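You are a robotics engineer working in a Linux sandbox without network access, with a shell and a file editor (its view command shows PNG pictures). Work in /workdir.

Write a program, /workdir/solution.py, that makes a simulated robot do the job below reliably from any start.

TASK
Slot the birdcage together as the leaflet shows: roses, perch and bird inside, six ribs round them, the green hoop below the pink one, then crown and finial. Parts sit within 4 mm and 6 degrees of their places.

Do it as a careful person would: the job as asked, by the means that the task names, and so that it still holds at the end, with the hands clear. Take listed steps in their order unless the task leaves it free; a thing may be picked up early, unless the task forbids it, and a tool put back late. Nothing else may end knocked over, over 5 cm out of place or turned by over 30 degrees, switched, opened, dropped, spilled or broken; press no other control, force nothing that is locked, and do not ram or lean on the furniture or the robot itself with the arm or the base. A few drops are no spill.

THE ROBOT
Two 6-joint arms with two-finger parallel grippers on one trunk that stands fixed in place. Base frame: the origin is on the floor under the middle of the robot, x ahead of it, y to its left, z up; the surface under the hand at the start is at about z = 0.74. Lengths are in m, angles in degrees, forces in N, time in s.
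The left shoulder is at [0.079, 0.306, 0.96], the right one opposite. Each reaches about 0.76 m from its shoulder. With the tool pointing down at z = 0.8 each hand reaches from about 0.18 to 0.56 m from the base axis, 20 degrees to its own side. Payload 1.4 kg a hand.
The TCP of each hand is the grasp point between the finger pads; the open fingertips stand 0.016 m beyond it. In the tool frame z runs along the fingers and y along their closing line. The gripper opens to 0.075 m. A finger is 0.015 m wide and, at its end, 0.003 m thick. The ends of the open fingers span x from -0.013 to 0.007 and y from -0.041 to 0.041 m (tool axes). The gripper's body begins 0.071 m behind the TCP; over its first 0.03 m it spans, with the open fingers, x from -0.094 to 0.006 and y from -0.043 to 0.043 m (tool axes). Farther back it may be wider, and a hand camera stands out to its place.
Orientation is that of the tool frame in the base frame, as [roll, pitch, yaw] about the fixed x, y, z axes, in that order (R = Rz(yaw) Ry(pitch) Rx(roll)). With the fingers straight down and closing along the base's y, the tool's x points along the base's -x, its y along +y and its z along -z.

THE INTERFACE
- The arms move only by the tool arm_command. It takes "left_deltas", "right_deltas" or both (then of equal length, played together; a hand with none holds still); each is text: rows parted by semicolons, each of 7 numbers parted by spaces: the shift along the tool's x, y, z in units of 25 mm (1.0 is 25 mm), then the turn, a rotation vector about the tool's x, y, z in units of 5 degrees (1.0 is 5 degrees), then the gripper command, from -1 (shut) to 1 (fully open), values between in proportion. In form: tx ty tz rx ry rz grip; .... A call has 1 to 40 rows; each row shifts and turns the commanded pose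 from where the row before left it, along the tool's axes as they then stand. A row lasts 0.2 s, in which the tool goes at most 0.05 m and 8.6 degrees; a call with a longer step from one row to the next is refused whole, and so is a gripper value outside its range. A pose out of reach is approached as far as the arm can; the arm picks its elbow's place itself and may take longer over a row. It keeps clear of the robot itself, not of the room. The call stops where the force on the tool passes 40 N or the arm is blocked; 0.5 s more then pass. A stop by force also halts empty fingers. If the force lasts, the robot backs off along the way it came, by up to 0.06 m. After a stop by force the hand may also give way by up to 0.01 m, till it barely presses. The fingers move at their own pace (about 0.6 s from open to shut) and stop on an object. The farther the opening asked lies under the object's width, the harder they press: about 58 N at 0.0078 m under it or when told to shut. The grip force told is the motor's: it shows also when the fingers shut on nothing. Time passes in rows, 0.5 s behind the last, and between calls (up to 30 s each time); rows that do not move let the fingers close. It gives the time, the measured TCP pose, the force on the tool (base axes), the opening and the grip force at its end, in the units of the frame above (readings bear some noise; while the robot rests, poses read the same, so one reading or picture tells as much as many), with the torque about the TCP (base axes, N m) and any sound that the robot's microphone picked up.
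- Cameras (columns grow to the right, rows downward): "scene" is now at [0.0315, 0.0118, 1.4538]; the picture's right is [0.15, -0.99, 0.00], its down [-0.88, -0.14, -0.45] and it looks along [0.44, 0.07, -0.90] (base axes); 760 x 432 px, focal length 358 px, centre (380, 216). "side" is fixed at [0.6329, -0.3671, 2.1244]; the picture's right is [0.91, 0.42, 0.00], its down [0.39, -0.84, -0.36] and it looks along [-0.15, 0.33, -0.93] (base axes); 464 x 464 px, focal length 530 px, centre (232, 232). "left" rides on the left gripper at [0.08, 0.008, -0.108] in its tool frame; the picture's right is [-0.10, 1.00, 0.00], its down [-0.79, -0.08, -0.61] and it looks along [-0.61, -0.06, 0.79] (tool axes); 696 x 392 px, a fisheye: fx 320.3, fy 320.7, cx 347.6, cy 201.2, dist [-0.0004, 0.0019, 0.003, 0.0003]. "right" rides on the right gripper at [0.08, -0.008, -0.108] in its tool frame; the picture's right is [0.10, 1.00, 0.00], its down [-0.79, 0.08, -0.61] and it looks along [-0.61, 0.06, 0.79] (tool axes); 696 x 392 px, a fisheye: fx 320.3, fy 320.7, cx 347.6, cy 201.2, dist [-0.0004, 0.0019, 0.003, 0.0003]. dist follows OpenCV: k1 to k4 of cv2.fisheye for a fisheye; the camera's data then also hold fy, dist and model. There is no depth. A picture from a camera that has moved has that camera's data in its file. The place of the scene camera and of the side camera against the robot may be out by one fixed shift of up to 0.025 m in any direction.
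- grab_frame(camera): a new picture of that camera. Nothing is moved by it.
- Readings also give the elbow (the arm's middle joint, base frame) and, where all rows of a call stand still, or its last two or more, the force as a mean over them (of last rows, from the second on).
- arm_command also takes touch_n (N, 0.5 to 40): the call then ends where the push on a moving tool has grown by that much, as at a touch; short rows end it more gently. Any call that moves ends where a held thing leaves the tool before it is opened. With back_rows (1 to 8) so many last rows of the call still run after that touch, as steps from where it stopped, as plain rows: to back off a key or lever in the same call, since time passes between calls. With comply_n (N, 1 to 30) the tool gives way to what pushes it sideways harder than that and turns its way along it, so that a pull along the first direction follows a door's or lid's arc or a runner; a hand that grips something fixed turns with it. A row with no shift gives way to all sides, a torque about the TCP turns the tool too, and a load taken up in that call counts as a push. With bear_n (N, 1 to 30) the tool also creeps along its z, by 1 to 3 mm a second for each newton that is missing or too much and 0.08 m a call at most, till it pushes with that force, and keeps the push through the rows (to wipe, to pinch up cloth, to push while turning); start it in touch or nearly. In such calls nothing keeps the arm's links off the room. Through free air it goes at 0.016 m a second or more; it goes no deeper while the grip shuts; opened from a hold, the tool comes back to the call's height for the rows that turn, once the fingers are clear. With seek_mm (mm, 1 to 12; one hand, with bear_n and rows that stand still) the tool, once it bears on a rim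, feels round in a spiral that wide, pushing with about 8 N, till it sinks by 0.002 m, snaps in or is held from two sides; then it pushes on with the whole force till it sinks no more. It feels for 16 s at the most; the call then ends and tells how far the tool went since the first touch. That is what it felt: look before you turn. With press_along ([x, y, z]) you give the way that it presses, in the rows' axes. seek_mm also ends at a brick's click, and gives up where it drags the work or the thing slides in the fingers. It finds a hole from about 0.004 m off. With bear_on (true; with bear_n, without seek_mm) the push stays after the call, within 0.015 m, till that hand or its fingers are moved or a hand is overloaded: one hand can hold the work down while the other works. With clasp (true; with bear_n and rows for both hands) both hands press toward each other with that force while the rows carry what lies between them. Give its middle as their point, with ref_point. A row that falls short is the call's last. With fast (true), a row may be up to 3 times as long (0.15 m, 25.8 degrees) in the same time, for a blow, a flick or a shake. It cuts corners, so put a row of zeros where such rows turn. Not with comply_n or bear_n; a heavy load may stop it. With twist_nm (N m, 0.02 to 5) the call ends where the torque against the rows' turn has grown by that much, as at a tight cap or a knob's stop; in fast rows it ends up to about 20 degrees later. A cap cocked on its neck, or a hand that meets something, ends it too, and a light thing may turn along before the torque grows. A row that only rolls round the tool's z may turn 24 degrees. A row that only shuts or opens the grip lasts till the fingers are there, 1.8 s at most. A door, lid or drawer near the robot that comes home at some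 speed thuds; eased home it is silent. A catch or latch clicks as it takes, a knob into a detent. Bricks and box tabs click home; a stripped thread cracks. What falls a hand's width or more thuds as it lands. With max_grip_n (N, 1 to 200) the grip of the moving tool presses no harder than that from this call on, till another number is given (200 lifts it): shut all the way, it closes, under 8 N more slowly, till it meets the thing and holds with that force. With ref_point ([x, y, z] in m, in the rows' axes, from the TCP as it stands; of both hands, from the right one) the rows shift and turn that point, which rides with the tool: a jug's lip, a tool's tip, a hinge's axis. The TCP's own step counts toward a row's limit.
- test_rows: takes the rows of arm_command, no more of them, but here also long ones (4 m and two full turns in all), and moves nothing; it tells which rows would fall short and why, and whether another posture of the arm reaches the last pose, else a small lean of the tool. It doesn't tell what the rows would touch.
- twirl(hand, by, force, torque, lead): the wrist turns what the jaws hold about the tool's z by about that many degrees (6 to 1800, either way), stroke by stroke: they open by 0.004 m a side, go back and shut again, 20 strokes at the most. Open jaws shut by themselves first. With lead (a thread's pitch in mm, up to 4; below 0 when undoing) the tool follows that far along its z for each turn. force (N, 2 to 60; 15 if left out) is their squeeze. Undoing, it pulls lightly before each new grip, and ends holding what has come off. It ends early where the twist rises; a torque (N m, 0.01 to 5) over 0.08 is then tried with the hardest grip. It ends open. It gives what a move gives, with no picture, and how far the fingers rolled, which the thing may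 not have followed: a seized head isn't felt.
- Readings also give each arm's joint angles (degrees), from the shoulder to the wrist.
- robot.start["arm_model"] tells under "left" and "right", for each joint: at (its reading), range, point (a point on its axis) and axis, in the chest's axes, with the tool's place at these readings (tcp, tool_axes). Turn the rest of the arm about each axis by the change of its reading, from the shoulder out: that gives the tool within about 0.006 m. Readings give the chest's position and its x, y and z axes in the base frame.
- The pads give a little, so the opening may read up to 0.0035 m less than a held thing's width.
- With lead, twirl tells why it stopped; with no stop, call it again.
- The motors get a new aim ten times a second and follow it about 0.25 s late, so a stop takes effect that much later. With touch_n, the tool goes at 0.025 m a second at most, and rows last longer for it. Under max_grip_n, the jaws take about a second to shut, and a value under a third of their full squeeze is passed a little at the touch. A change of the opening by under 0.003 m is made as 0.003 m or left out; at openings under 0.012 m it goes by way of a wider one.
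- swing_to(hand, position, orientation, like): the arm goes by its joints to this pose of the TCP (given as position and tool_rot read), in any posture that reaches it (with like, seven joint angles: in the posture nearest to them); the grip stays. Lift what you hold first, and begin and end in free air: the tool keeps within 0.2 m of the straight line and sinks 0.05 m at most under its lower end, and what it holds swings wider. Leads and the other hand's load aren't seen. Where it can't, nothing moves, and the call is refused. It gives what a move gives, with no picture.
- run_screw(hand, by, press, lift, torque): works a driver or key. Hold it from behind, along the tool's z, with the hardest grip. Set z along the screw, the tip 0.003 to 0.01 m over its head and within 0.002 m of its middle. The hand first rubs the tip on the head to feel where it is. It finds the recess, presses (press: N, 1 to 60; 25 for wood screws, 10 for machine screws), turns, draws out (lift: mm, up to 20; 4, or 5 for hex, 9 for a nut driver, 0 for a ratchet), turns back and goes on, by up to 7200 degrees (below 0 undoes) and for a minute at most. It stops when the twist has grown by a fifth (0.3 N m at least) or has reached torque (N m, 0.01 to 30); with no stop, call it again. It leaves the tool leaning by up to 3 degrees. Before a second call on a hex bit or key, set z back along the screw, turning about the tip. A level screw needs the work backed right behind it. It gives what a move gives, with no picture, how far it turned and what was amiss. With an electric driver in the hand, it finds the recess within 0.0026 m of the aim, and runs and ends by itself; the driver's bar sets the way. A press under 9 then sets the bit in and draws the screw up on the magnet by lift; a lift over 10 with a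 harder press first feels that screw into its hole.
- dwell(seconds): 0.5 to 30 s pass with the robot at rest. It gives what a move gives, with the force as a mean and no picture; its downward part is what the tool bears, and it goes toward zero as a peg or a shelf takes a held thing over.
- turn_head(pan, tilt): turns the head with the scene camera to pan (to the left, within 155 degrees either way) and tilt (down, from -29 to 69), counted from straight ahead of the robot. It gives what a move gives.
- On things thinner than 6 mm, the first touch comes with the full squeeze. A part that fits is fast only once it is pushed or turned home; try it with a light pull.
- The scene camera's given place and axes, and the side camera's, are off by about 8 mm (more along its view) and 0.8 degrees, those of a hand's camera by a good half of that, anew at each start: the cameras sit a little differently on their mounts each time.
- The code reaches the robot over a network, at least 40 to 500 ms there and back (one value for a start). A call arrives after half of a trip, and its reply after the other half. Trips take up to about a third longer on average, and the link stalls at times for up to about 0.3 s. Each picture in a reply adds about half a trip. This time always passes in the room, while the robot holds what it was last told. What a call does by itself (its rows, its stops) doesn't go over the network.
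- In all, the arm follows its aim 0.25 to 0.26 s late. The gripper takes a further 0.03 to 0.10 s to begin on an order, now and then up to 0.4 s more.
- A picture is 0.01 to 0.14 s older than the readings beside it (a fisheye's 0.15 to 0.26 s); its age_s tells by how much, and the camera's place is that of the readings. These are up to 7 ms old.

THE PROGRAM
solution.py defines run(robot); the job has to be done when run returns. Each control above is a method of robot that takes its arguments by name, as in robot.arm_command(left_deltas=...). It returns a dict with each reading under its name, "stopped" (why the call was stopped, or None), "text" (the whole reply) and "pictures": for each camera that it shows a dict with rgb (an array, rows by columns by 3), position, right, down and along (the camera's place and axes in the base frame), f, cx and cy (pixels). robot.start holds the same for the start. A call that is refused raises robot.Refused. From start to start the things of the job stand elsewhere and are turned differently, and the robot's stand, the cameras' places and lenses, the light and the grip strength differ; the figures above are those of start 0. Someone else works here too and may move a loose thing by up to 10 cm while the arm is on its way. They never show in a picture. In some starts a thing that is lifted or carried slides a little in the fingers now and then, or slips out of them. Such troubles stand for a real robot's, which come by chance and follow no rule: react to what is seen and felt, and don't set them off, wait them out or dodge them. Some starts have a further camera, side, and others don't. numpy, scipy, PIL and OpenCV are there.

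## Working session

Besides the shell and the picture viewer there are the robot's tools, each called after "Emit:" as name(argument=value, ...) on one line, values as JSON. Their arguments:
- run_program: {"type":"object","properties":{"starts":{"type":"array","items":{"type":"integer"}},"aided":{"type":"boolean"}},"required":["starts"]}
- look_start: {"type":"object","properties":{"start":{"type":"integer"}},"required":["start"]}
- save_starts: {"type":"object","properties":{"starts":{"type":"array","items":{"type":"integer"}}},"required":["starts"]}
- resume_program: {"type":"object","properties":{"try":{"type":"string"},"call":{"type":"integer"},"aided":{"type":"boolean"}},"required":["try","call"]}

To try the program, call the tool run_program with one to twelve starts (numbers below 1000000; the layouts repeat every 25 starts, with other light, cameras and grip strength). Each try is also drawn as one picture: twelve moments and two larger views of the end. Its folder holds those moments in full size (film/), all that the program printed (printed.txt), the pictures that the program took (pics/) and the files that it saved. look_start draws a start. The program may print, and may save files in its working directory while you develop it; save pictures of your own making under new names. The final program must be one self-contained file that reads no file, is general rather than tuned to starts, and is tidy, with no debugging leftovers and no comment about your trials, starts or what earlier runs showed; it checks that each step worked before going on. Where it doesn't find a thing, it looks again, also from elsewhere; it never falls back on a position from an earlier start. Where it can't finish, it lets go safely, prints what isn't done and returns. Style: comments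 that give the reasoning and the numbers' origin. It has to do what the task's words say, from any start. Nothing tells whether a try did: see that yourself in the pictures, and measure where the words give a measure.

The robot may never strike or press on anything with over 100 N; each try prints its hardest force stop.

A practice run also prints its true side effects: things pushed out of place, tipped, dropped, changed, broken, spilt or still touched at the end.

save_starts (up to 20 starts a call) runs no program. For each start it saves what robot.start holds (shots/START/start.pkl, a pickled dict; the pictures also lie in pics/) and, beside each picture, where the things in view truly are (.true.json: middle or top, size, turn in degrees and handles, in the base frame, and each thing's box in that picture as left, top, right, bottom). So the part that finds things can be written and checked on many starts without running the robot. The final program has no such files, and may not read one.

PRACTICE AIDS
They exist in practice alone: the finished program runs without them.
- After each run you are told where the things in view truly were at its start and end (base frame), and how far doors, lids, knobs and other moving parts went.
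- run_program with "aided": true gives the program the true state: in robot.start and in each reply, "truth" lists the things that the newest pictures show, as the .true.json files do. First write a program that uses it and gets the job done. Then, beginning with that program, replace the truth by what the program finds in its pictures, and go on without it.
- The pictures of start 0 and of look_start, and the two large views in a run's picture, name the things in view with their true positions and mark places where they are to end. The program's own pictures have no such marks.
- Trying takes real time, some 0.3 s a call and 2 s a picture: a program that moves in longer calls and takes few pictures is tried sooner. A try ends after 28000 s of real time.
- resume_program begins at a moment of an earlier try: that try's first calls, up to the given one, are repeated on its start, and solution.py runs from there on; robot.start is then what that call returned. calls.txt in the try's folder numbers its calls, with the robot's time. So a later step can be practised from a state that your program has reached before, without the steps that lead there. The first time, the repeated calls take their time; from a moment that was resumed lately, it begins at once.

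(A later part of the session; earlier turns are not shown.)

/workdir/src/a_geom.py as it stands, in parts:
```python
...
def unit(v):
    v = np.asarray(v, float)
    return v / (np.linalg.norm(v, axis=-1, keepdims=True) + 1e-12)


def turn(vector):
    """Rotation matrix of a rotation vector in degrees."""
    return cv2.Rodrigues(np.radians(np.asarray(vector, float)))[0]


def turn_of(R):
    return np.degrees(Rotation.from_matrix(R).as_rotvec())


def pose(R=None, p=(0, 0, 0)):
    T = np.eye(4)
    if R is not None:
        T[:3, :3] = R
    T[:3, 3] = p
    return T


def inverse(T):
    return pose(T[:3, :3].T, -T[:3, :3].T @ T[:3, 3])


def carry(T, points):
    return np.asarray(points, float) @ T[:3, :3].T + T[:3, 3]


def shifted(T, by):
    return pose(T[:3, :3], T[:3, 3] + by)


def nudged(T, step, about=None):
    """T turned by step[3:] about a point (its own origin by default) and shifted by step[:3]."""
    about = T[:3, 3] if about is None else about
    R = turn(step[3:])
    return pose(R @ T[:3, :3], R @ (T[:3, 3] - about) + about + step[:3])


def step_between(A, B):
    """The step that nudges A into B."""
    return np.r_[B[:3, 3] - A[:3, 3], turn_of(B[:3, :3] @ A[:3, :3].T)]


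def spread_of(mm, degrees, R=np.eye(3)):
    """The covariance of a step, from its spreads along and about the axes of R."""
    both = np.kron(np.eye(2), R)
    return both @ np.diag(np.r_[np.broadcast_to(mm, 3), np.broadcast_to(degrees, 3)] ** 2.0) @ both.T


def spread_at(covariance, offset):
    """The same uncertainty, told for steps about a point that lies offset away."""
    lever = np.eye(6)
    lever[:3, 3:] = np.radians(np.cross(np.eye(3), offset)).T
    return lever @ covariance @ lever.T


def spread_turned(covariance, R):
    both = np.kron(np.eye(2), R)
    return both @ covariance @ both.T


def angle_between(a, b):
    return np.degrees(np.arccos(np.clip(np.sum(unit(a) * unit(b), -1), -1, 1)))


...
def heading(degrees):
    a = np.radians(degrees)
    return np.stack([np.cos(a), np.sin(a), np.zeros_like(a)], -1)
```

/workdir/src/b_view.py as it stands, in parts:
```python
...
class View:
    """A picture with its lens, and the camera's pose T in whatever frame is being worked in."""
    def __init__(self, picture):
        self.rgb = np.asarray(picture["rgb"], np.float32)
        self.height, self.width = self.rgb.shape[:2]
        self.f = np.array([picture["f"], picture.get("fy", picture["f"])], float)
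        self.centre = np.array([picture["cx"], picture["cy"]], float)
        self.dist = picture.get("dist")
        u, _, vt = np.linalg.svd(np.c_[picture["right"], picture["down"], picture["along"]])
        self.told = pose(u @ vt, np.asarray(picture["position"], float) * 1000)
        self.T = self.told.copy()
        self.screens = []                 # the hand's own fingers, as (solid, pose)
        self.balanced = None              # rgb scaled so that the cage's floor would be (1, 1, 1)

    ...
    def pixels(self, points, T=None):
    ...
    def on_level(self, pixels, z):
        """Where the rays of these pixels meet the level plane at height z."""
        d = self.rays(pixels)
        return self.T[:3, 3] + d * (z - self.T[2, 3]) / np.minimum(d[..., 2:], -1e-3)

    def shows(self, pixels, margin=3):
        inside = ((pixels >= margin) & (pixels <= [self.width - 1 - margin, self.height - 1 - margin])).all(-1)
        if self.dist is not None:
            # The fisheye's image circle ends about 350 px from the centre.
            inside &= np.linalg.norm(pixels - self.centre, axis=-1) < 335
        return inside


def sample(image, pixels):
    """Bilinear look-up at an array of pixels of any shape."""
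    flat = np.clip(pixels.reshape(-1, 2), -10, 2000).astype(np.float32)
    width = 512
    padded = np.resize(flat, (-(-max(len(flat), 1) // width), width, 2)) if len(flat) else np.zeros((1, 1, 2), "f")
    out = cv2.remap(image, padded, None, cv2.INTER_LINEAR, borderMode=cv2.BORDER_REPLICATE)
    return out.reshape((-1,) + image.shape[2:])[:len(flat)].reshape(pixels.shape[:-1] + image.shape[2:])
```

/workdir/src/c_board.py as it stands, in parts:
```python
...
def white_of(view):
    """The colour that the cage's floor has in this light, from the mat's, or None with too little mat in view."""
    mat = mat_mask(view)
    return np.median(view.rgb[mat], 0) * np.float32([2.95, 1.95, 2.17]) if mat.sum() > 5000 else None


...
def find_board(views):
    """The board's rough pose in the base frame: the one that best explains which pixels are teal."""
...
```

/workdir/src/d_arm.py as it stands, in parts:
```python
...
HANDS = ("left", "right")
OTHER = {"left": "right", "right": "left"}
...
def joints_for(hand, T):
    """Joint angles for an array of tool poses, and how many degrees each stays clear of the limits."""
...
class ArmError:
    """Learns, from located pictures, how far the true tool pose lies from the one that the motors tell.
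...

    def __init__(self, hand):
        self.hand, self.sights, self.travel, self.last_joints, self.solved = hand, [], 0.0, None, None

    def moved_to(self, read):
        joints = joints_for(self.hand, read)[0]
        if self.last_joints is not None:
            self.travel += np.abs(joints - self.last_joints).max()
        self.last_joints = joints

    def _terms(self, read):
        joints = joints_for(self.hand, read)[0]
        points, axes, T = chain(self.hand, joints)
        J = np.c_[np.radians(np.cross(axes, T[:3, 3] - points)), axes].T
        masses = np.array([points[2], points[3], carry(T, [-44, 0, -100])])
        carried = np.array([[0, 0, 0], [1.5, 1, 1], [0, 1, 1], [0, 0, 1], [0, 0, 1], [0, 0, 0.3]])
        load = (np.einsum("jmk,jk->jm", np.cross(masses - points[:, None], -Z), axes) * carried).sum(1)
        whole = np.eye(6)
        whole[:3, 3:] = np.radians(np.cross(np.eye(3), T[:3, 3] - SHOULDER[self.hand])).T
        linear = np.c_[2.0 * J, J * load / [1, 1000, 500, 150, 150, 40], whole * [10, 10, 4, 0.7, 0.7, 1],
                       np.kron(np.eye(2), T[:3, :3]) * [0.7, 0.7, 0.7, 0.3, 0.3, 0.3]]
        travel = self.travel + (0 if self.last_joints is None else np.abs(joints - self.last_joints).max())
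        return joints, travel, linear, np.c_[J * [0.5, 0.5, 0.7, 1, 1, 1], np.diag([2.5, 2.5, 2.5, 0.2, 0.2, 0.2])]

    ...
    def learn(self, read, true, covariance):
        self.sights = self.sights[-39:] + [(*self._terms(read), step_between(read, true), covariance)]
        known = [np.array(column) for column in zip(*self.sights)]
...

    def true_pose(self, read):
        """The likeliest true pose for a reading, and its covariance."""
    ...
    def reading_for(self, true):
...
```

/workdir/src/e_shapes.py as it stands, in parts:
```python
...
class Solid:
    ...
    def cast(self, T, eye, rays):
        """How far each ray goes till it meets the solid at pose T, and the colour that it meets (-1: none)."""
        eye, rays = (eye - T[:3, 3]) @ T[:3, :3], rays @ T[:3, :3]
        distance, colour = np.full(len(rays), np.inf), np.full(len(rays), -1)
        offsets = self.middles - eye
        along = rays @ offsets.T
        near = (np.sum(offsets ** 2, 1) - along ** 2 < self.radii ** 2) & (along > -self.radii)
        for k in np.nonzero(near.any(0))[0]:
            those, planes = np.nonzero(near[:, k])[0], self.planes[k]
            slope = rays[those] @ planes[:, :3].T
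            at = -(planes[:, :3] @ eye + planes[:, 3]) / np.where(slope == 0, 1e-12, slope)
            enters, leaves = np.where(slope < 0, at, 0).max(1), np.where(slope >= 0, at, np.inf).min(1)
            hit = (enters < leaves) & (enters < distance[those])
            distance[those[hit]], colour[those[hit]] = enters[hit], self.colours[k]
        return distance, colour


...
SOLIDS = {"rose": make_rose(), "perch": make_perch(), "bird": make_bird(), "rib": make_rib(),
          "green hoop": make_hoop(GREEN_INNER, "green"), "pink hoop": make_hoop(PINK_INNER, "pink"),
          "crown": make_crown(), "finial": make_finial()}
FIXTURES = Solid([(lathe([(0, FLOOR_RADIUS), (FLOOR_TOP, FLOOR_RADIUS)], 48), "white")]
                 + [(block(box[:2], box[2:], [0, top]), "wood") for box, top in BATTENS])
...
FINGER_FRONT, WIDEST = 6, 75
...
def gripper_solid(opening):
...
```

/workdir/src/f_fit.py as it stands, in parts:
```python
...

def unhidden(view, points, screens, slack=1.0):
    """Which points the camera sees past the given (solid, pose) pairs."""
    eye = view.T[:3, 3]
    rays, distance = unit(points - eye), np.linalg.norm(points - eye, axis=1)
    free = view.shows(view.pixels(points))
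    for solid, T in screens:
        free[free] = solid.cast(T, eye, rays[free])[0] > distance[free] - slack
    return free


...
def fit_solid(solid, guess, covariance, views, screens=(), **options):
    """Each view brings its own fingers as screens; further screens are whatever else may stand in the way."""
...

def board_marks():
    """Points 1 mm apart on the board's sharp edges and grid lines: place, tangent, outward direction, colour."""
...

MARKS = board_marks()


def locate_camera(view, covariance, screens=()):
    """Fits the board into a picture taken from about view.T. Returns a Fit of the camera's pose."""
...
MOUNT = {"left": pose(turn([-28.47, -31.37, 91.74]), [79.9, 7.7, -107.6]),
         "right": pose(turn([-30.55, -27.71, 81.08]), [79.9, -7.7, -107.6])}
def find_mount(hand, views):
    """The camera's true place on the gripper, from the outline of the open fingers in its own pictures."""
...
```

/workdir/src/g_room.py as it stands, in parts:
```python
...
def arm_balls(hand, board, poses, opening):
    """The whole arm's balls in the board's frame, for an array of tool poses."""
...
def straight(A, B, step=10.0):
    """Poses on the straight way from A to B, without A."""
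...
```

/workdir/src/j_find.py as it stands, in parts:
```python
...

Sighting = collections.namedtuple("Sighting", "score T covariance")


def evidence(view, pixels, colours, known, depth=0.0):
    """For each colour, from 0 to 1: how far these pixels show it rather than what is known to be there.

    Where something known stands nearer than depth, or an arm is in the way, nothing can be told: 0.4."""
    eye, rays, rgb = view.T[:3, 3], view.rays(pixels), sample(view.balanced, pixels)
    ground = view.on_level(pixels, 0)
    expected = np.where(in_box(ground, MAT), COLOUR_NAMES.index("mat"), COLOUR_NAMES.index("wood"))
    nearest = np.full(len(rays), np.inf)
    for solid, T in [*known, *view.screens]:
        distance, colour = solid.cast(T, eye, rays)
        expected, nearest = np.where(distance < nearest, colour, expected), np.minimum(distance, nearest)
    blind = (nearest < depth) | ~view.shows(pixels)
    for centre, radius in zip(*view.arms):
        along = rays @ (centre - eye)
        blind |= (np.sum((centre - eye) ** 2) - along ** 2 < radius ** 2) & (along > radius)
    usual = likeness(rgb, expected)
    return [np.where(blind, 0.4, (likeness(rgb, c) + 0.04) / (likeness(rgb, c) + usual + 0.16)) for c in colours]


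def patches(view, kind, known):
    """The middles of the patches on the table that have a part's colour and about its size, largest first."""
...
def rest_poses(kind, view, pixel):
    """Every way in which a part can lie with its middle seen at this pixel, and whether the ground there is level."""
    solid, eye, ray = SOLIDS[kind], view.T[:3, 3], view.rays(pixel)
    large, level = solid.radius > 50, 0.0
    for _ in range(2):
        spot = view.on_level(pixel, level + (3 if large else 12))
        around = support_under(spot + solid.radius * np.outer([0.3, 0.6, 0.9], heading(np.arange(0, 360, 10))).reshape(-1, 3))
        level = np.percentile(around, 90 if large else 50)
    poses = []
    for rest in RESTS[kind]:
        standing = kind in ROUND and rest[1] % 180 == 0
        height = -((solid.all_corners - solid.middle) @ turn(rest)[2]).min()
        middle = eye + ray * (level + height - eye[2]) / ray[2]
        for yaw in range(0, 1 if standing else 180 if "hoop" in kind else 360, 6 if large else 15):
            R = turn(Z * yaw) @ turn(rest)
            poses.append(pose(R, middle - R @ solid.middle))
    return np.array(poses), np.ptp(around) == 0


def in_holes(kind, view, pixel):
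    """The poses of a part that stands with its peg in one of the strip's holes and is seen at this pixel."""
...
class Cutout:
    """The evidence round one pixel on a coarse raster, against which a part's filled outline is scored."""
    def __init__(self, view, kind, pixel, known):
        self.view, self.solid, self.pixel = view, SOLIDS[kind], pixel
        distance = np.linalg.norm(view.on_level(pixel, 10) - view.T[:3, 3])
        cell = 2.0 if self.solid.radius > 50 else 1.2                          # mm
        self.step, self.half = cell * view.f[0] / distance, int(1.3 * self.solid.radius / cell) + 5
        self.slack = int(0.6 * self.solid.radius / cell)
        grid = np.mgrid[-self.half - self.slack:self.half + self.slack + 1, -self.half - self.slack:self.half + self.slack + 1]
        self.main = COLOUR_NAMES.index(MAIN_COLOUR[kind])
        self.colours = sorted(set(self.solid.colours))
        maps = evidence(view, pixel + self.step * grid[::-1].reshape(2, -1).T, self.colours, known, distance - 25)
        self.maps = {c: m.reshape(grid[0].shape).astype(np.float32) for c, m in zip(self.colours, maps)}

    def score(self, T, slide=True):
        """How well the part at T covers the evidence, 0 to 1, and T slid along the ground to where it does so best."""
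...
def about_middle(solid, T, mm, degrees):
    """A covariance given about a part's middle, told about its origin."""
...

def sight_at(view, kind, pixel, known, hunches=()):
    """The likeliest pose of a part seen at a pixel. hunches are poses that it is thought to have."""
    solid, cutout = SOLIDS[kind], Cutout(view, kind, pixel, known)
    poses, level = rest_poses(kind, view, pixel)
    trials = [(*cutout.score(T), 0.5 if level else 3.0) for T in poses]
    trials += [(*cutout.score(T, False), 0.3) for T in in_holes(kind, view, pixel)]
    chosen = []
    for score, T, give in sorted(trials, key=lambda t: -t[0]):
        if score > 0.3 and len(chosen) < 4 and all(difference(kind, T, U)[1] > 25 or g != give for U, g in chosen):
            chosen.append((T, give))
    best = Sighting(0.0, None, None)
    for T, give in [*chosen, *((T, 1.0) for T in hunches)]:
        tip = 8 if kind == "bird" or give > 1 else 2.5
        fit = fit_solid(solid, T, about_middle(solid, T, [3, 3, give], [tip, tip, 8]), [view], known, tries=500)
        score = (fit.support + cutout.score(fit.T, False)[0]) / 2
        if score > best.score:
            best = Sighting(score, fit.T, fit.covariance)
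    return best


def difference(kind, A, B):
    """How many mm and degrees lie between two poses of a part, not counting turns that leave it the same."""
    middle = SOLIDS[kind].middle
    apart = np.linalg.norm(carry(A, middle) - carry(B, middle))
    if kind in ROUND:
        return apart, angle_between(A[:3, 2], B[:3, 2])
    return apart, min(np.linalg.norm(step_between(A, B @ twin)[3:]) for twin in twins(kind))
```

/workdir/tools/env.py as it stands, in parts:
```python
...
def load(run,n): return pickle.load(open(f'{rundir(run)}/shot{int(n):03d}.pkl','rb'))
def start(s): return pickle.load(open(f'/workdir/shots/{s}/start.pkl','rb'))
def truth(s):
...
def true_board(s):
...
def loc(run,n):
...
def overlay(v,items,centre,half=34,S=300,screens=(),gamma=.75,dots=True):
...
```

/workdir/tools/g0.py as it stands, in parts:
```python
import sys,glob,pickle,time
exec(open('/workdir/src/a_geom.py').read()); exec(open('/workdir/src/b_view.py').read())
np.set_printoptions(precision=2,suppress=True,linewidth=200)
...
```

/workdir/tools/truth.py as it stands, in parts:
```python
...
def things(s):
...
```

```bash
cd /workdir && python - <<'EOF'
s=open('src/j_find.py').read()
a=s.index('def sight_at'); b=s.index('def difference')
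s=s[:a]+'''def seen_by(views, point):
    return [view for view in views if unhidden(view, point[None], view.screens, 25)[0]]


def sight_at(views, kind, pixel, known, hunches=()):
    """The likeliest pose of a part at a pixel of the first view, judged in all. hunches: poses it is thought to have."""
    solid, view = SOLIDS[kind], views[0]
    cutout, (poses, level) = Cutout(view, kind, pixel, known), rest_poses(kind, view, pixel)
    trials = [(*cutout.score(T), 0.5 if level else 3.0) for T in poses]
    trials += [(*cutout.score(T, False), 0.3) for T in in_holes(kind, view, pixel)]
    trials = [t for t in sorted(trials, key=lambda t: -t[0])[:24] if t[0] > 0.3]
    if not trials and not hunches:
        return Sighting(0.0, None, None)
    middle = carry(hunches[0] if hunches else trials[0][1], solid.middle)
    others = [Cutout(v, kind, v.pixels(middle), known) for v in seen_by(views[1:], middle)[:2]]

    def joint(score, T):
        return np.average([score] + [c.score(T, False)[0] for c in others], weights=[c.weight for c in (cutout, *others)])

    chosen = []
    for _, T, give in sorted(trials, key=lambda t: -joint(*t[:2])):
        if len(chosen) < 4 and all(difference(kind, T, U)[1] > 25 or g != give for U, g in chosen):
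            chosen.append((T, give))
    found = []
    for T, give in [*chosen, *((T, 1.0) for T in hunches)]:
        tip = 8 if kind == "bird" or give > 1 else 2.5
        fit = fit_solid(solid, T, about_middle(solid, T, [3, 3, give], [tip, tip, 8]),
                        [c.view for c in (cutout, *others)], known, tries=500)
        found.append(Sighting((fit.support + joint(cutout.score(fit.T, False)[0], fit.T)) / 2, fit.T, fit.covariance))
    return max(found, key=lambda s: s.score)


def sightings(views, kind, known, wanted):
    """Up to so many parts of a kind that the views show and that aren't among the known things."""
    spots = [(np.linalg.norm(view.on_level(pixel, 10) - view.T[:3, 3]), k, pixel)
             for k, view in enumerate(views) for pixel in patches(view, kind, known)[:6]]
    found = []
    for _, k, pixel in sorted(spots, key=lambda s: s[0]):
        middles = [carry(s.T, SOLIDS[kind].middle) for s in found]
        if any(np.linalg.norm(views[k].on_level(pixel, m[2]) - m) < SOLIDS[kind].radius for m in middles):
            continue
        sighting = sight_at([views[k], *views[:k], *views[k + 1:]], kind, pixel, known)
        if sighting.score > CONVINCING and all(difference(kind, sighting.T, s.T)[0] > 15 for s in found):
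            found.append(sighting)
        if sum(s.score > CONVINCING + 0.15 for s in found) >= wanted:
            break
    return sorted(found, key=lambda s: -s.score)[:wanted]


'''+s[b:]
s=s.replace('''Sighting = collections.namedtuple("Sighting", "score T covariance")
''','''Sighting = collections.namedtuple("Sighting", "score T covariance")
CONVINCING = 0.62       # a part in plain view scores 0.7 to 0.9, a patch that only has its colour under 0.6
''')
s=s.replace("level = np.percentile(around, 90 if large else 50)","level = np.percentile(around, 96 if large else 50)")
s=s.replace('''        self.slack = int(0.6 * self.solid.radius / cell)
''','''        self.slack, self.weight = int(0.6 * self.solid.radius / cell), 1 / distance
''')
open('src/j_find.py','w').write(s)

s=open('src/b_view.py').read()
s=s.replace('''        self.screens = []                 # the hand's own fingers, as (solid, pose)
''','''        self.screens = []                 # the two grippers, as (solid, pose)
        self.arms = (), ()                # the centres and radii of balls that stand for the arms in view
''')
open('src/b_view.py','w').write(s)

s=open('src/d_arm.py').read()
s=s.replace('''        self.hand, self.sights, self.travel, self.last_joints, self.solved = hand, [], 0.0, None, None

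    def moved_to(self, read):
        joints = joints_for(self.hand, read)[0]
        if self.last_joints is not None:
            self.travel += np.abs(joints - self.last_joints).max()
        self.last_joints = joints
''','''        self.hand, self.sights, self.solved = hand, [], None
        self.last_joints, self.travel, self.play = joints_for(hand, read)[0], 0.0, 0.0

    def _after(self, joints):
        """The degrees travelled in all, and the side to which the azimuth's gear play (0.3 degrees) is taken up."""
        change = joints - self.last_joints
        return self.travel + np.abs(change).max(), np.clip(self.play + change[0] / 0.15, -1, 1)

    def moved_to(self, read):
        joints = joints_for(self.hand, read)[0]
        (self.travel, self.play), self.last_joints = self._after(joints), joints
''').replace("def __init__(self, hand):\n        self.hand, self.sights, self.solved","def __init__(self, hand, read):\n        self.hand, self.sights, self.solved")
s=s.replace('''        linear = np.c_[2.0 * J, J * load / [1, 1000, 500, 150, 150, 40], whole * [10, 10, 4, 0.7, 0.7, 1],
                       np.kron(np.eye(2), T[:3, :3]) * [0.7, 0.7, 0.7, 0.3, 0.3, 0.3]]
        travel = self.travel + (0 if self.last_joints is None else np.abs(joints - self.last_joints).max())
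''','''        travel, play = self._after(joints)
        linear = np.c_[2.0 * J, J * load / [1, 1000, 500, 150, 150, 40], whole * [10, 10, 4, 0.7, 0.7, 1],
                       np.kron(np.eye(2), T[:3, :3]) * [0.7, 0.7, 0.7, 0.3, 0.3, 0.3], 0.1 * play * J[:, 0]]
''')
open('src/d_arm.py','w').write(s)
EOF
cat > src/h_rig.py <<'EOF'
# ----------------------------------------------------------------------------------------------
# The robot, seen from the board: true poses go in and come out, rows and readings stay in here.
# ----------------------------------------------------------------------------------------------

class Trouble(Exception):
    """A step did not work out; the caller looks again and tries anew."""


class Rig:
    def __init__(self, robot):
        self.robot, self.reply = robot, robot.start
        first = {name: View(robot.start["pictures"][name]) for name in ("scene", *HANDS)}
        self.white = dict.fromkeys(first, np.float32([180, 180, 180]))
        self.mount, self.finger_views = dict(MOUNT), {hand: [] for hand in HANDS}
        self.board, places = find_board(first.values()), []
        for name, view in first.items():
            self._balance(name, view)
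            view.T = inverse(self.board) @ view.told
            fit = locate_camera(view, spread_of(20, 2.5))
            if fit.support > 0.62:
                places.append(step_between(self.board, view.told @ inverse(fit.T)) * [1, 1, 0, 0, 0, 1])
        self.board = nudged(self.board, np.median(places or [np.zeros(6)], 0))
        self.error = {hand: ArmError(hand, self.reading(hand)) for hand in HANDS}
        self.aim = {hand: self.reading(hand) for hand in HANDS}     # where the rows are thought to have sent the tool
        self.asked = dict.fromkeys(HANDS, WIDEST)                   # the opening that the rows ask for
        self.first_views = [self._from_hand(hand, first[hand], ()) for hand in HANDS] + [self._from_head(first["scene"], ())]

    def reading(self, hand):
        R = Rotation.from_euler("xyz", self.reply[hand + "_tool_rot"], degrees=True).as_matrix()
        return pose(R, np.array(self.reply[hand + "_position"]) * 1000)

    def opening(self, hand):
        return self.reply[hand + "_grip_width"] * 1000

    def tool(self, hand):
        return inverse(self.board) @ self.error[hand].true_pose(self.reading(hand))[0]

    def balls(self, hand):
        centres, radii = arm_balls(hand, self.board, self.tool(hand)[None], self.opening(hand))
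        return centres[0], radii

    def look(self, camera, things=()):
        """A new picture, located against the board. things are what may hide the board's marks."""
        view = View(self.robot.grab_frame(camera=camera)["pictures"][camera])
        return self._from_hand(camera, view, things) if camera in HANDS else self._from_head(view, things)

    def _balance(self, camera, view):
        white = white_of(view)
        self.white[camera] = self.white[camera] if white is None else white
        view.balanced = view.rgb / self.white[camera]

    def _mark_arms(self, view, hands):
        view.screens = [(gripper_solid(round(self.opening(hand))), self.tool(hand)) for hand in HANDS]
        centres, radii = map(np.concatenate, zip(*map(self.balls, hands)))
        view.arms = centres[radii > 20], radii[radii > 20] + 5

    def _from_head(self, view, things):
        self._balance("scene", view)
        self._mark_arms(view, HANDS)
        view.T = inverse(self.board) @ view.told
        fit = locate_camera(view, spread_of(20, 2.5), things)
        view.T, view.located = fit.T, fit.support > LOCATED
        return view

    def _from_hand(self, hand, view, things):
        """Finds where a hand's picture was taken from, and learns the arm's error from that."""
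        self._balance(hand, view)
        view.opening = self.opening(hand)
        if len(self.finger_views[hand]) < 4 and self.asked[hand] > 30:
            self.finger_views[hand].append(view)
            self.mount[hand] = find_mount(hand, self.finger_views[hand])[0]

        def expect():
            self._mark_arms(view, [OTHER[hand]])
            view.tool = self.tool(hand)
            view.T = view.tool @ self.mount[hand]

        expect()
        covariance = spread_turned(self.error[hand].true_pose(self.reading(hand))[1], self.board[:3, :3].T)
        # The second, wider try is for a board that has been nudged.
        for leeway in (spread_of(2, 0.3), spread_of(12, 1.5)):
            fit = locate_camera(view, 2 * spread_at(covariance, (view.T - view.tool)[:3, 3]) + leeway, things)
            view.located = fit.support > LOCATED and fit.count > 80
            if view.located:
                found = fit.T @ inverse(self.mount[hand])
                noise = spread_at(0.3 * fit.covariance, (found - fit.T)[:3, 3]) + spread_of(0.1, 0.03)
                self._learn(hand, found, noise, np.sqrt(np.trace((covariance + noise)[:2, :2])))
                expect()
                break
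        return view

    def _learn(self, hand, found, noise, doubt):
        """What the arm's own error can't account for is put down to the board, which lies loose on the table."""
        expected = self.tool(hand)
        surprise = step_between(found, expected)
        if np.linalg.norm(surprise[:2]) > 3 + 3 * doubt:
            self.board = self.board @ nudged(np.eye(4), surprise * [1, 1, 0, 0, 0, 1], found[:3, 3])
        self.error[hand].learn(self.reading(hand), self.board @ found, spread_turned(noise, self.board[:3, :3]))

    def send(self, hand, aims, pace=40.0, opening=None, pressing=False, **options):
        """Plays rows through these poses, which are readings, at pace mm a row; then sets the jaws to opening.

        Returns why the robot stopped, or None."""
        def size(A, B):
            change = step_between(A, B)
            return max(np.linalg.norm(change[:3]) / pace, np.linalg.norm(change[3:]) / min(8.0, pace / 3))

        stops = [self.aim[hand]]
        for aim, after in zip(aims, [*aims[1:], None]):
            if after is None or size(stops[-1], after) > 1:
                change, count = step_between(stops[-1], aim), int(size(stops[-1], aim)) + 1
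                stops += [nudged(stops[-1], change * k / count) for k in range(1, count + 1)]
        rows = [(B, inverse(A) @ B, self.asked[hand]) for A, B in zip(stops, stops[1:])]
        if opening is not None and (opening != self.asked[hand] or not rows):
            rows.append((stops[-1], np.eye(4), opening))
        for first in range(0, len(rows), 40):
            part = rows[first:first + 40]
            text = "; ".join("%.4f " * 6 % (*S[:3, 3] / 25, *turn_of(S[:3, :3]) / 5) + "%.3f" % (2 * jaws / WIDEST - 1)
                             for _, S, jaws in part)
            self.reply = self.robot.arm_command(**{hand + "_deltas": text}, **options)
            stopped, read, error = self.reply["stopped"], self.reading(hand), self.error[hand]
            if stopped:
                self.aim[hand] = read
                error.moved_to(read)
                return stopped
            for aim, _, _ in part[:-1]:
                if abs(joints_for(hand, aim)[0][0] - error.last_joints[0]) > 0.5:
                    error.moved_to(aim)
            error.moved_to(read)
            self.aim[hand], _, self.asked[hand] = part[-1]
            if not pressing:
                # A free tool comes to rest a millimetre off its aim, now here, now there; a larger miss means
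                # that the aim wasn't where it was thought to be.
                miss = step_between(self.aim[hand], read)
                self.aim[hand] = nudged(self.aim[hand], miss * (1.0 if np.abs(miss).max() > 3 else 0.6))
        return None

    def follow(self, hand, way, **options):
        return self.send(hand, [self.error[hand].reading_for(self.board @ T) for T in way], **options)

    def move(self, hand, goal, pace=12.0, **options):
        return self.follow(hand, straight(self.tool(hand), goal), pace=pace, **options)

    def shift(self, hand, by, pace=12.0, **options):
        """A straight move from the present aim, so that nothing but this shift is asked of the joints."""
        return self.send(hand, [shifted(self.aim[hand], self.board[:3, :3] @ by)], pace=pace, **options)

    def settle(self, hand, goal, within, point=np.zeros(3), tries=3):
        """Sends the tool to goal again till a point that rides with it is within so many mm, height counting half."""
        for _ in range(tries):
            if np.linalg.norm((carry(goal, point) - carry(self.tool(hand), point)) * [1, 1, 0.5]) < within:
                return
            if self.move(hand, goal):
                raise Trouble("the %s hand was stopped" % hand)

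    def set_jaws(self, hand, opening):
        return self.send(hand, [], opening=opening, pressing=True)
EOF
python - <<'EOF'
s=open('/workdir/src/f_fit.py').read()
s=s.replace('''MARKS = board_marks()
''','''MARKS = board_marks()
LOCATED = 0.58          # a true fit of the board has a support of 0.65 to 0.95, one that is a cell off about 0.5
''')
s=s.replace('''    """Which points the camera sees past the given (solid, pose) pairs."""
    eye = view.T[:3, 3]
    rays, distance = unit(points - eye), np.linalg.norm(points - eye, axis=1)
    free = view.shows(view.pixels(points))
    for solid, T in screens:
        free[free] = solid.cast(T, eye, rays[free])[0] > distance[free] - slack
    return free
''','''    """Which points the camera sees past the arms and the given (solid, pose) pairs."""
    free = view.shows(view.pixels(points))
    free[free] = in_sight(view.T[:3, 3], points[free], screens, view.arms, slack)
    return free
''')
s=s.replace('''def unhidden(''','''def behind_balls(eye, rays, distance, balls):
    offsets = np.reshape(balls[0], (-1, 3)) - eye
    along = rays @ offsets.T
    return ((np.sum(offsets ** 2, 1) - along ** 2 < np.square(balls[1])) & (along > balls[1])
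            & (along < np.reshape(distance, (-1, 1)))).any(1)


def in_sight(eye, points, screens, balls, slack=1.0):
    rays, distance = unit(points - eye), np.linalg.norm(points - eye, axis=1)
    free = ~behind_balls(eye, rays, distance, balls)
    for solid, T in screens:
        free[free] = solid.cast(T, eye, rays[free])[0] > distance[free] - slack
    return free


def unhidden(''')
open('/workdir/src/f_fit.py','w').write(s)
s=open('/workdir/src/j_find.py').read()
s=s.replace('''    blind = (nearest < depth) | ~view.shows(pixels)
    for centre, radius in zip(*view.arms):
        along = rays @ (centre - eye)
        blind |= (np.sum((centre - eye) ** 2) - along ** 2 < radius ** 2) & (along > radius)
''','''    blind = (nearest < depth) | ~view.shows(pixels) | behind_balls(eye, rays, np.inf, view.arms)
''')
open('/workdir/src/j_find.py','w').write(s)
s=open('/workdir/src/e_shapes.py').read()
s=s.replace('''        distance, colour = np.full(len(rays), np.inf), np.full(len(rays), -1)
        offsets = self.middles - eye
''','''        distance, colour = np.full(len(rays), np.inf), np.full(len(rays), -1)
        if not np.any(np.sum((self.middle - eye) ** 2) - (rays @ (self.middle - eye)) ** 2 < self.radius ** 2):
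            return distance, colour
        offsets = self.middles - eye
''')
open('/workdir/src/e_shapes.py','w').write(s)
EOF
cat > tools/t25.py <<'EOF'
exec(open('/workdir/tools/env.py').read())
class R:
    def __init__(s,st): s.start=st
def in_rack(k): return pose(turn(Z*180),[-14.3,145+46*k,20])
for s in map(int,sys.argv[1:]):
    known=[(FIXTURES,np.eye(4))]+[(SOLIDS['rib'],in_rack(k)) for k in range(6)]
    t0=time.time(); rig=Rig(R(start(s))); B=true_board(s); V=[v for v in rig.first_views if v.located]; out=[]
    for kind in ('green hoop','pink hoop','crown','bird','rose','perch','finial'):
        tr=[(carry(inverse(B),np.array(t['centre'])*1000),t) for t in truth(s) if kind in t['name']]; n=3 if kind=='rose' else 1
        G=sightings(V,kind,known,n); o=kind[:5]
        for g in G:
            c=carry(g.T,SOLIDS[kind].middle); p,t=min(tr or [(c*0,{})],key=lambda x:np.linalg.norm(x[0]-c)); d=np.linalg.norm(p-c); dt=abs(angle_between(g.T[:3,2],Z)-t.get('tilt',0))
            o+=' %.2f'%g.score+('' if d<4 and dt<10 else '[d%.0f t%d]'%(d,dt)); known.append((SOLIDS[kind],g.T))
        out.append(o+' --'*(n-len(G)))
    print(s,len(V),' | '.join(out),'%.0fs'%(time.time()-t0),flush=True)
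EOF
export OMP_NUM_THREADS=1 OPENBLAS_NUM_THREADS=1; python tools/t25.py $(seq 0 12) > /tmp/a & python tools/t25.py $(seq 13 24) > /tmp/b; wait; cat /tmp/a /tmp/b
```

```text
0 3 green 0.71 | pink  0.71 | crown 0.90 | bird 0.74 | rose 0.84 0.83 0.81 | perch 0.85 | finia 0.77 16s
1 3 green 0.72 | pink  0.69 | crown 0.92 | bird 0.75 | rose 0.83 0.80 0.76 | perch 0.82 | finia 0.85 11s
2 3 green 0.70 | pink  0.79 | crown 0.78 | bird 0.70 | rose 0.86 0.84 0.80 | perch 0.87 | finia 0.89 11s
3 3 green 0.69 | pink  0.73 | crown 0.92 | bird 0.67 | rose 0.84 0.83 0.79 | perch 0.80 | finia 0.80 11s
4 3 green 0.70 | pink  0.76[d4 t0] | crown 0.91 | bird 0.86 | rose 0.83 0.82 0.80 | perch 0.89 | finia 0.83 14s
5 3 green 0.71 | pink  0.79[d5 t0] | crown 0.91 | bird 0.67 | rose 0.83 0.82 0.79 | perch 0.83 | finia 0.89 15s
6 3 green 0.76 | pink  0.82 | crown 0.82 | bird 0.71[d7 t28] | rose 0.85 0.80 0.80 | perch 0.81 | finia 0.91 12s
7 3 green 0.69 | pink  0.73[d4 t0] | crown 0.79 | bird 0.72 | rose 0.85 0.83 0.76 | perch 0.86 | finia 0.85 20s
8 3 green 0.71 | pink  0.79[d9 t1] | crown 0.91 | bird 0.73 | rose 0.84 0.84 0.79 | perch 0.76 | finia 0.82 15s
9 3 green 0.76 | pink  0.78 | crown -- | bird 0.69 | rose 0.82 0.79 -- | perch -- | finia 0.66[d253 t89] 16s
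10 3 green 0.67 | pink  0.76[d12 t1] | crown 0.89 | bird 0.68 | rose 0.82 0.80 0.78 | perch 0.83 | finia 0.78 15s
11 3 green 0.72 | pink  0.78 | crown 0.93 | bird 0.67 | rose 0.85 0.80 0.80 | perch 0.74 | finia 0.85 12s
12 3 green 0.67[d5 t1] | pink  0.67 | crown 0.90 | bird 0.70 | rose 0.84 0.83 0.80 | perch 0.81 | finia 0.79 15s
13 3 green 0.69 | pink  0.72 | crown 0.91 | bird 0.70 | rose 0.82 0.81 0.79 | perch 0.70 | finia 0.85 12s
14 3 green 0.68 | pink  0.67[d8 t0] | crown 0.81 | bird 0.71 | rose 0.87 0.86 0.81 | perch 0.74 | finia 0.87 12s
15 3 green 0.69 | pink  0.68 | crown 0.91 | bird 0.74 | rose 0.85 0.84 0.82 | perch 0.83 | finia 0.90 11s
16 3 green 0.69 | pink  0.74 | crown 0.91 | bird -- | rose 0.87 0.83 0.81 | perch 0.85 | finia 0.89 11s
17 3 green 0.73 | pink  0.75 | crown 0.93 | bird 0.71 | rose 0.86 0.85 0.84 | perch 0.82 | finia 0.89 14s
18 3 green 0.71 | pink  0.74[d10 t0] | crown 0.89 | bird 0.74 | rose 0.83 0.83 0.82[d6 t1] | perch 0.85 | finia 0.87 12s
19 3 green 0.66 | pink  0.71 | crown 0.88 | bird 0.68 | rose 0.84 0.82 0.80 | perch 0.76 | finia 0.88 12s
20 3 green 0.69 | pink  0.77 | crown 0.83 | bird 0.86 | rose 0.79 0.79[d5 t2] 0.78 | perch 0.89 | finia 0.62[d315 t90] 15s
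21 3 green 0.71 | pink  0.74 | crown 0.91 | bird 0.67 | rose 0.84 0.83 0.83 | perch 0.87 | finia 0.83 16s
22 3 green 0.75 | pink  0.80 | crown 0.93 | bird 0.72 | rose 0.85 0.85 0.76 | perch 0.85 | finia 0.91 12s
23 3 green 0.71 | pink  0.77 | crown 0.92 | bird 0.66[d8 t30] | rose 0.85 0.82 0.79 | perch 0.84 | finia 0.89 17s
24 3 green 0.67 | pink  0.70 | crown 0.90 | bird 0.73 | rose 0.83 0.82 0.82 | perch 0.74 | finia 0.89 12s
```

```bash
cd /workdir && cat > tools/t26.py <<'EOF'
exec(open('/workdir/tools/env.py').read())
ims=[]
for kind,y in (('green hoop',-187),('pink hoop',-366)):
    T=pose(p=[10,y,8]); c=[]
    for n in range(1,22):
        d=load(6,n)
        if d['cam'] not in HANDS: continue
        v=View(d['pic']); v.T=inverse(true_board(9))@v.told
        if v.shows(v.pixels(carry(T,SOLIDS[kind].all_corners))).mean()>.9: c.append((np.linalg.norm(v.T[:3,3]-T[:3,3]),n))
    for _,n in sorted(c)[:2]:
        v=loc(6,n); v.screens=[(gripper_solid(round(v.opening)),v.T@inverse(MOUNT[v.hand]))]
        f=fit_solid(SOLIDS[kind],T,spread_of([2,2,.3],[.3,.3,1]),[v]); print(kind,n,step_between(T,f.T),f.support)
        ims.append(overlay(v,[(SOLIDS[kind],f.T)],T[:3,3],112,680))
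        P=carry(f.T,heading(np.arange(0,360,5))*(72 if 'g' in kind else 66)+Z*6); P=P[unhidden(v,P,v.screens)]; rgb=sample(v.balanced,v.pixels(P)); L=np.log(rgb+.04); print(np.percentile(np.c_[L[:,0]-L[:,1],L[:,2]-L[:,1],np.log(rgb.mean(1)+.04)],[10,50,90],axis=0).T)
cv2.imwrite('/workdir/v/a.png',np.vstack([np.hstack(ims[i:i+2]) for i in range(0,len(ims),2)]))
EOF
python tools/t26.py
```

```text
green hoop 2 [ 0.24  0.31  0.1   0.02 -0.04  0.05] 0.7812726553950616
[[-0.23 -0.23 -0.2 ]
 [-0.26 -0.24 -0.22]
 [-0.11 -0.07 -0.04]]
green hoop 16 [-1.32  0.36  0.05 -0.18  0.02  0.15] 0.4553971448179
[[-0.22 -0.21  0.02]
 [-0.27 -0.25 -0.1 ]
 [-1.69 -0.09 -0.01]]
pink hoop 16 [ 0.37  0.22  0.05  0.08 -0.03  0.44] 0.4909621204257375
[[ 0.03  0.31  0.38]
 [-0.04  0.09  0.11]
 [-1.6  -0.12  0.14]]
pink hoop 17 [ 0.51 -0.08 -0.03  0.02  0.05 -0.07] 0.8926602957941455
[[0.24 0.29 0.32]
 [0.09 0.11 0.12]
 [0.07 0.1  0.15]]
```

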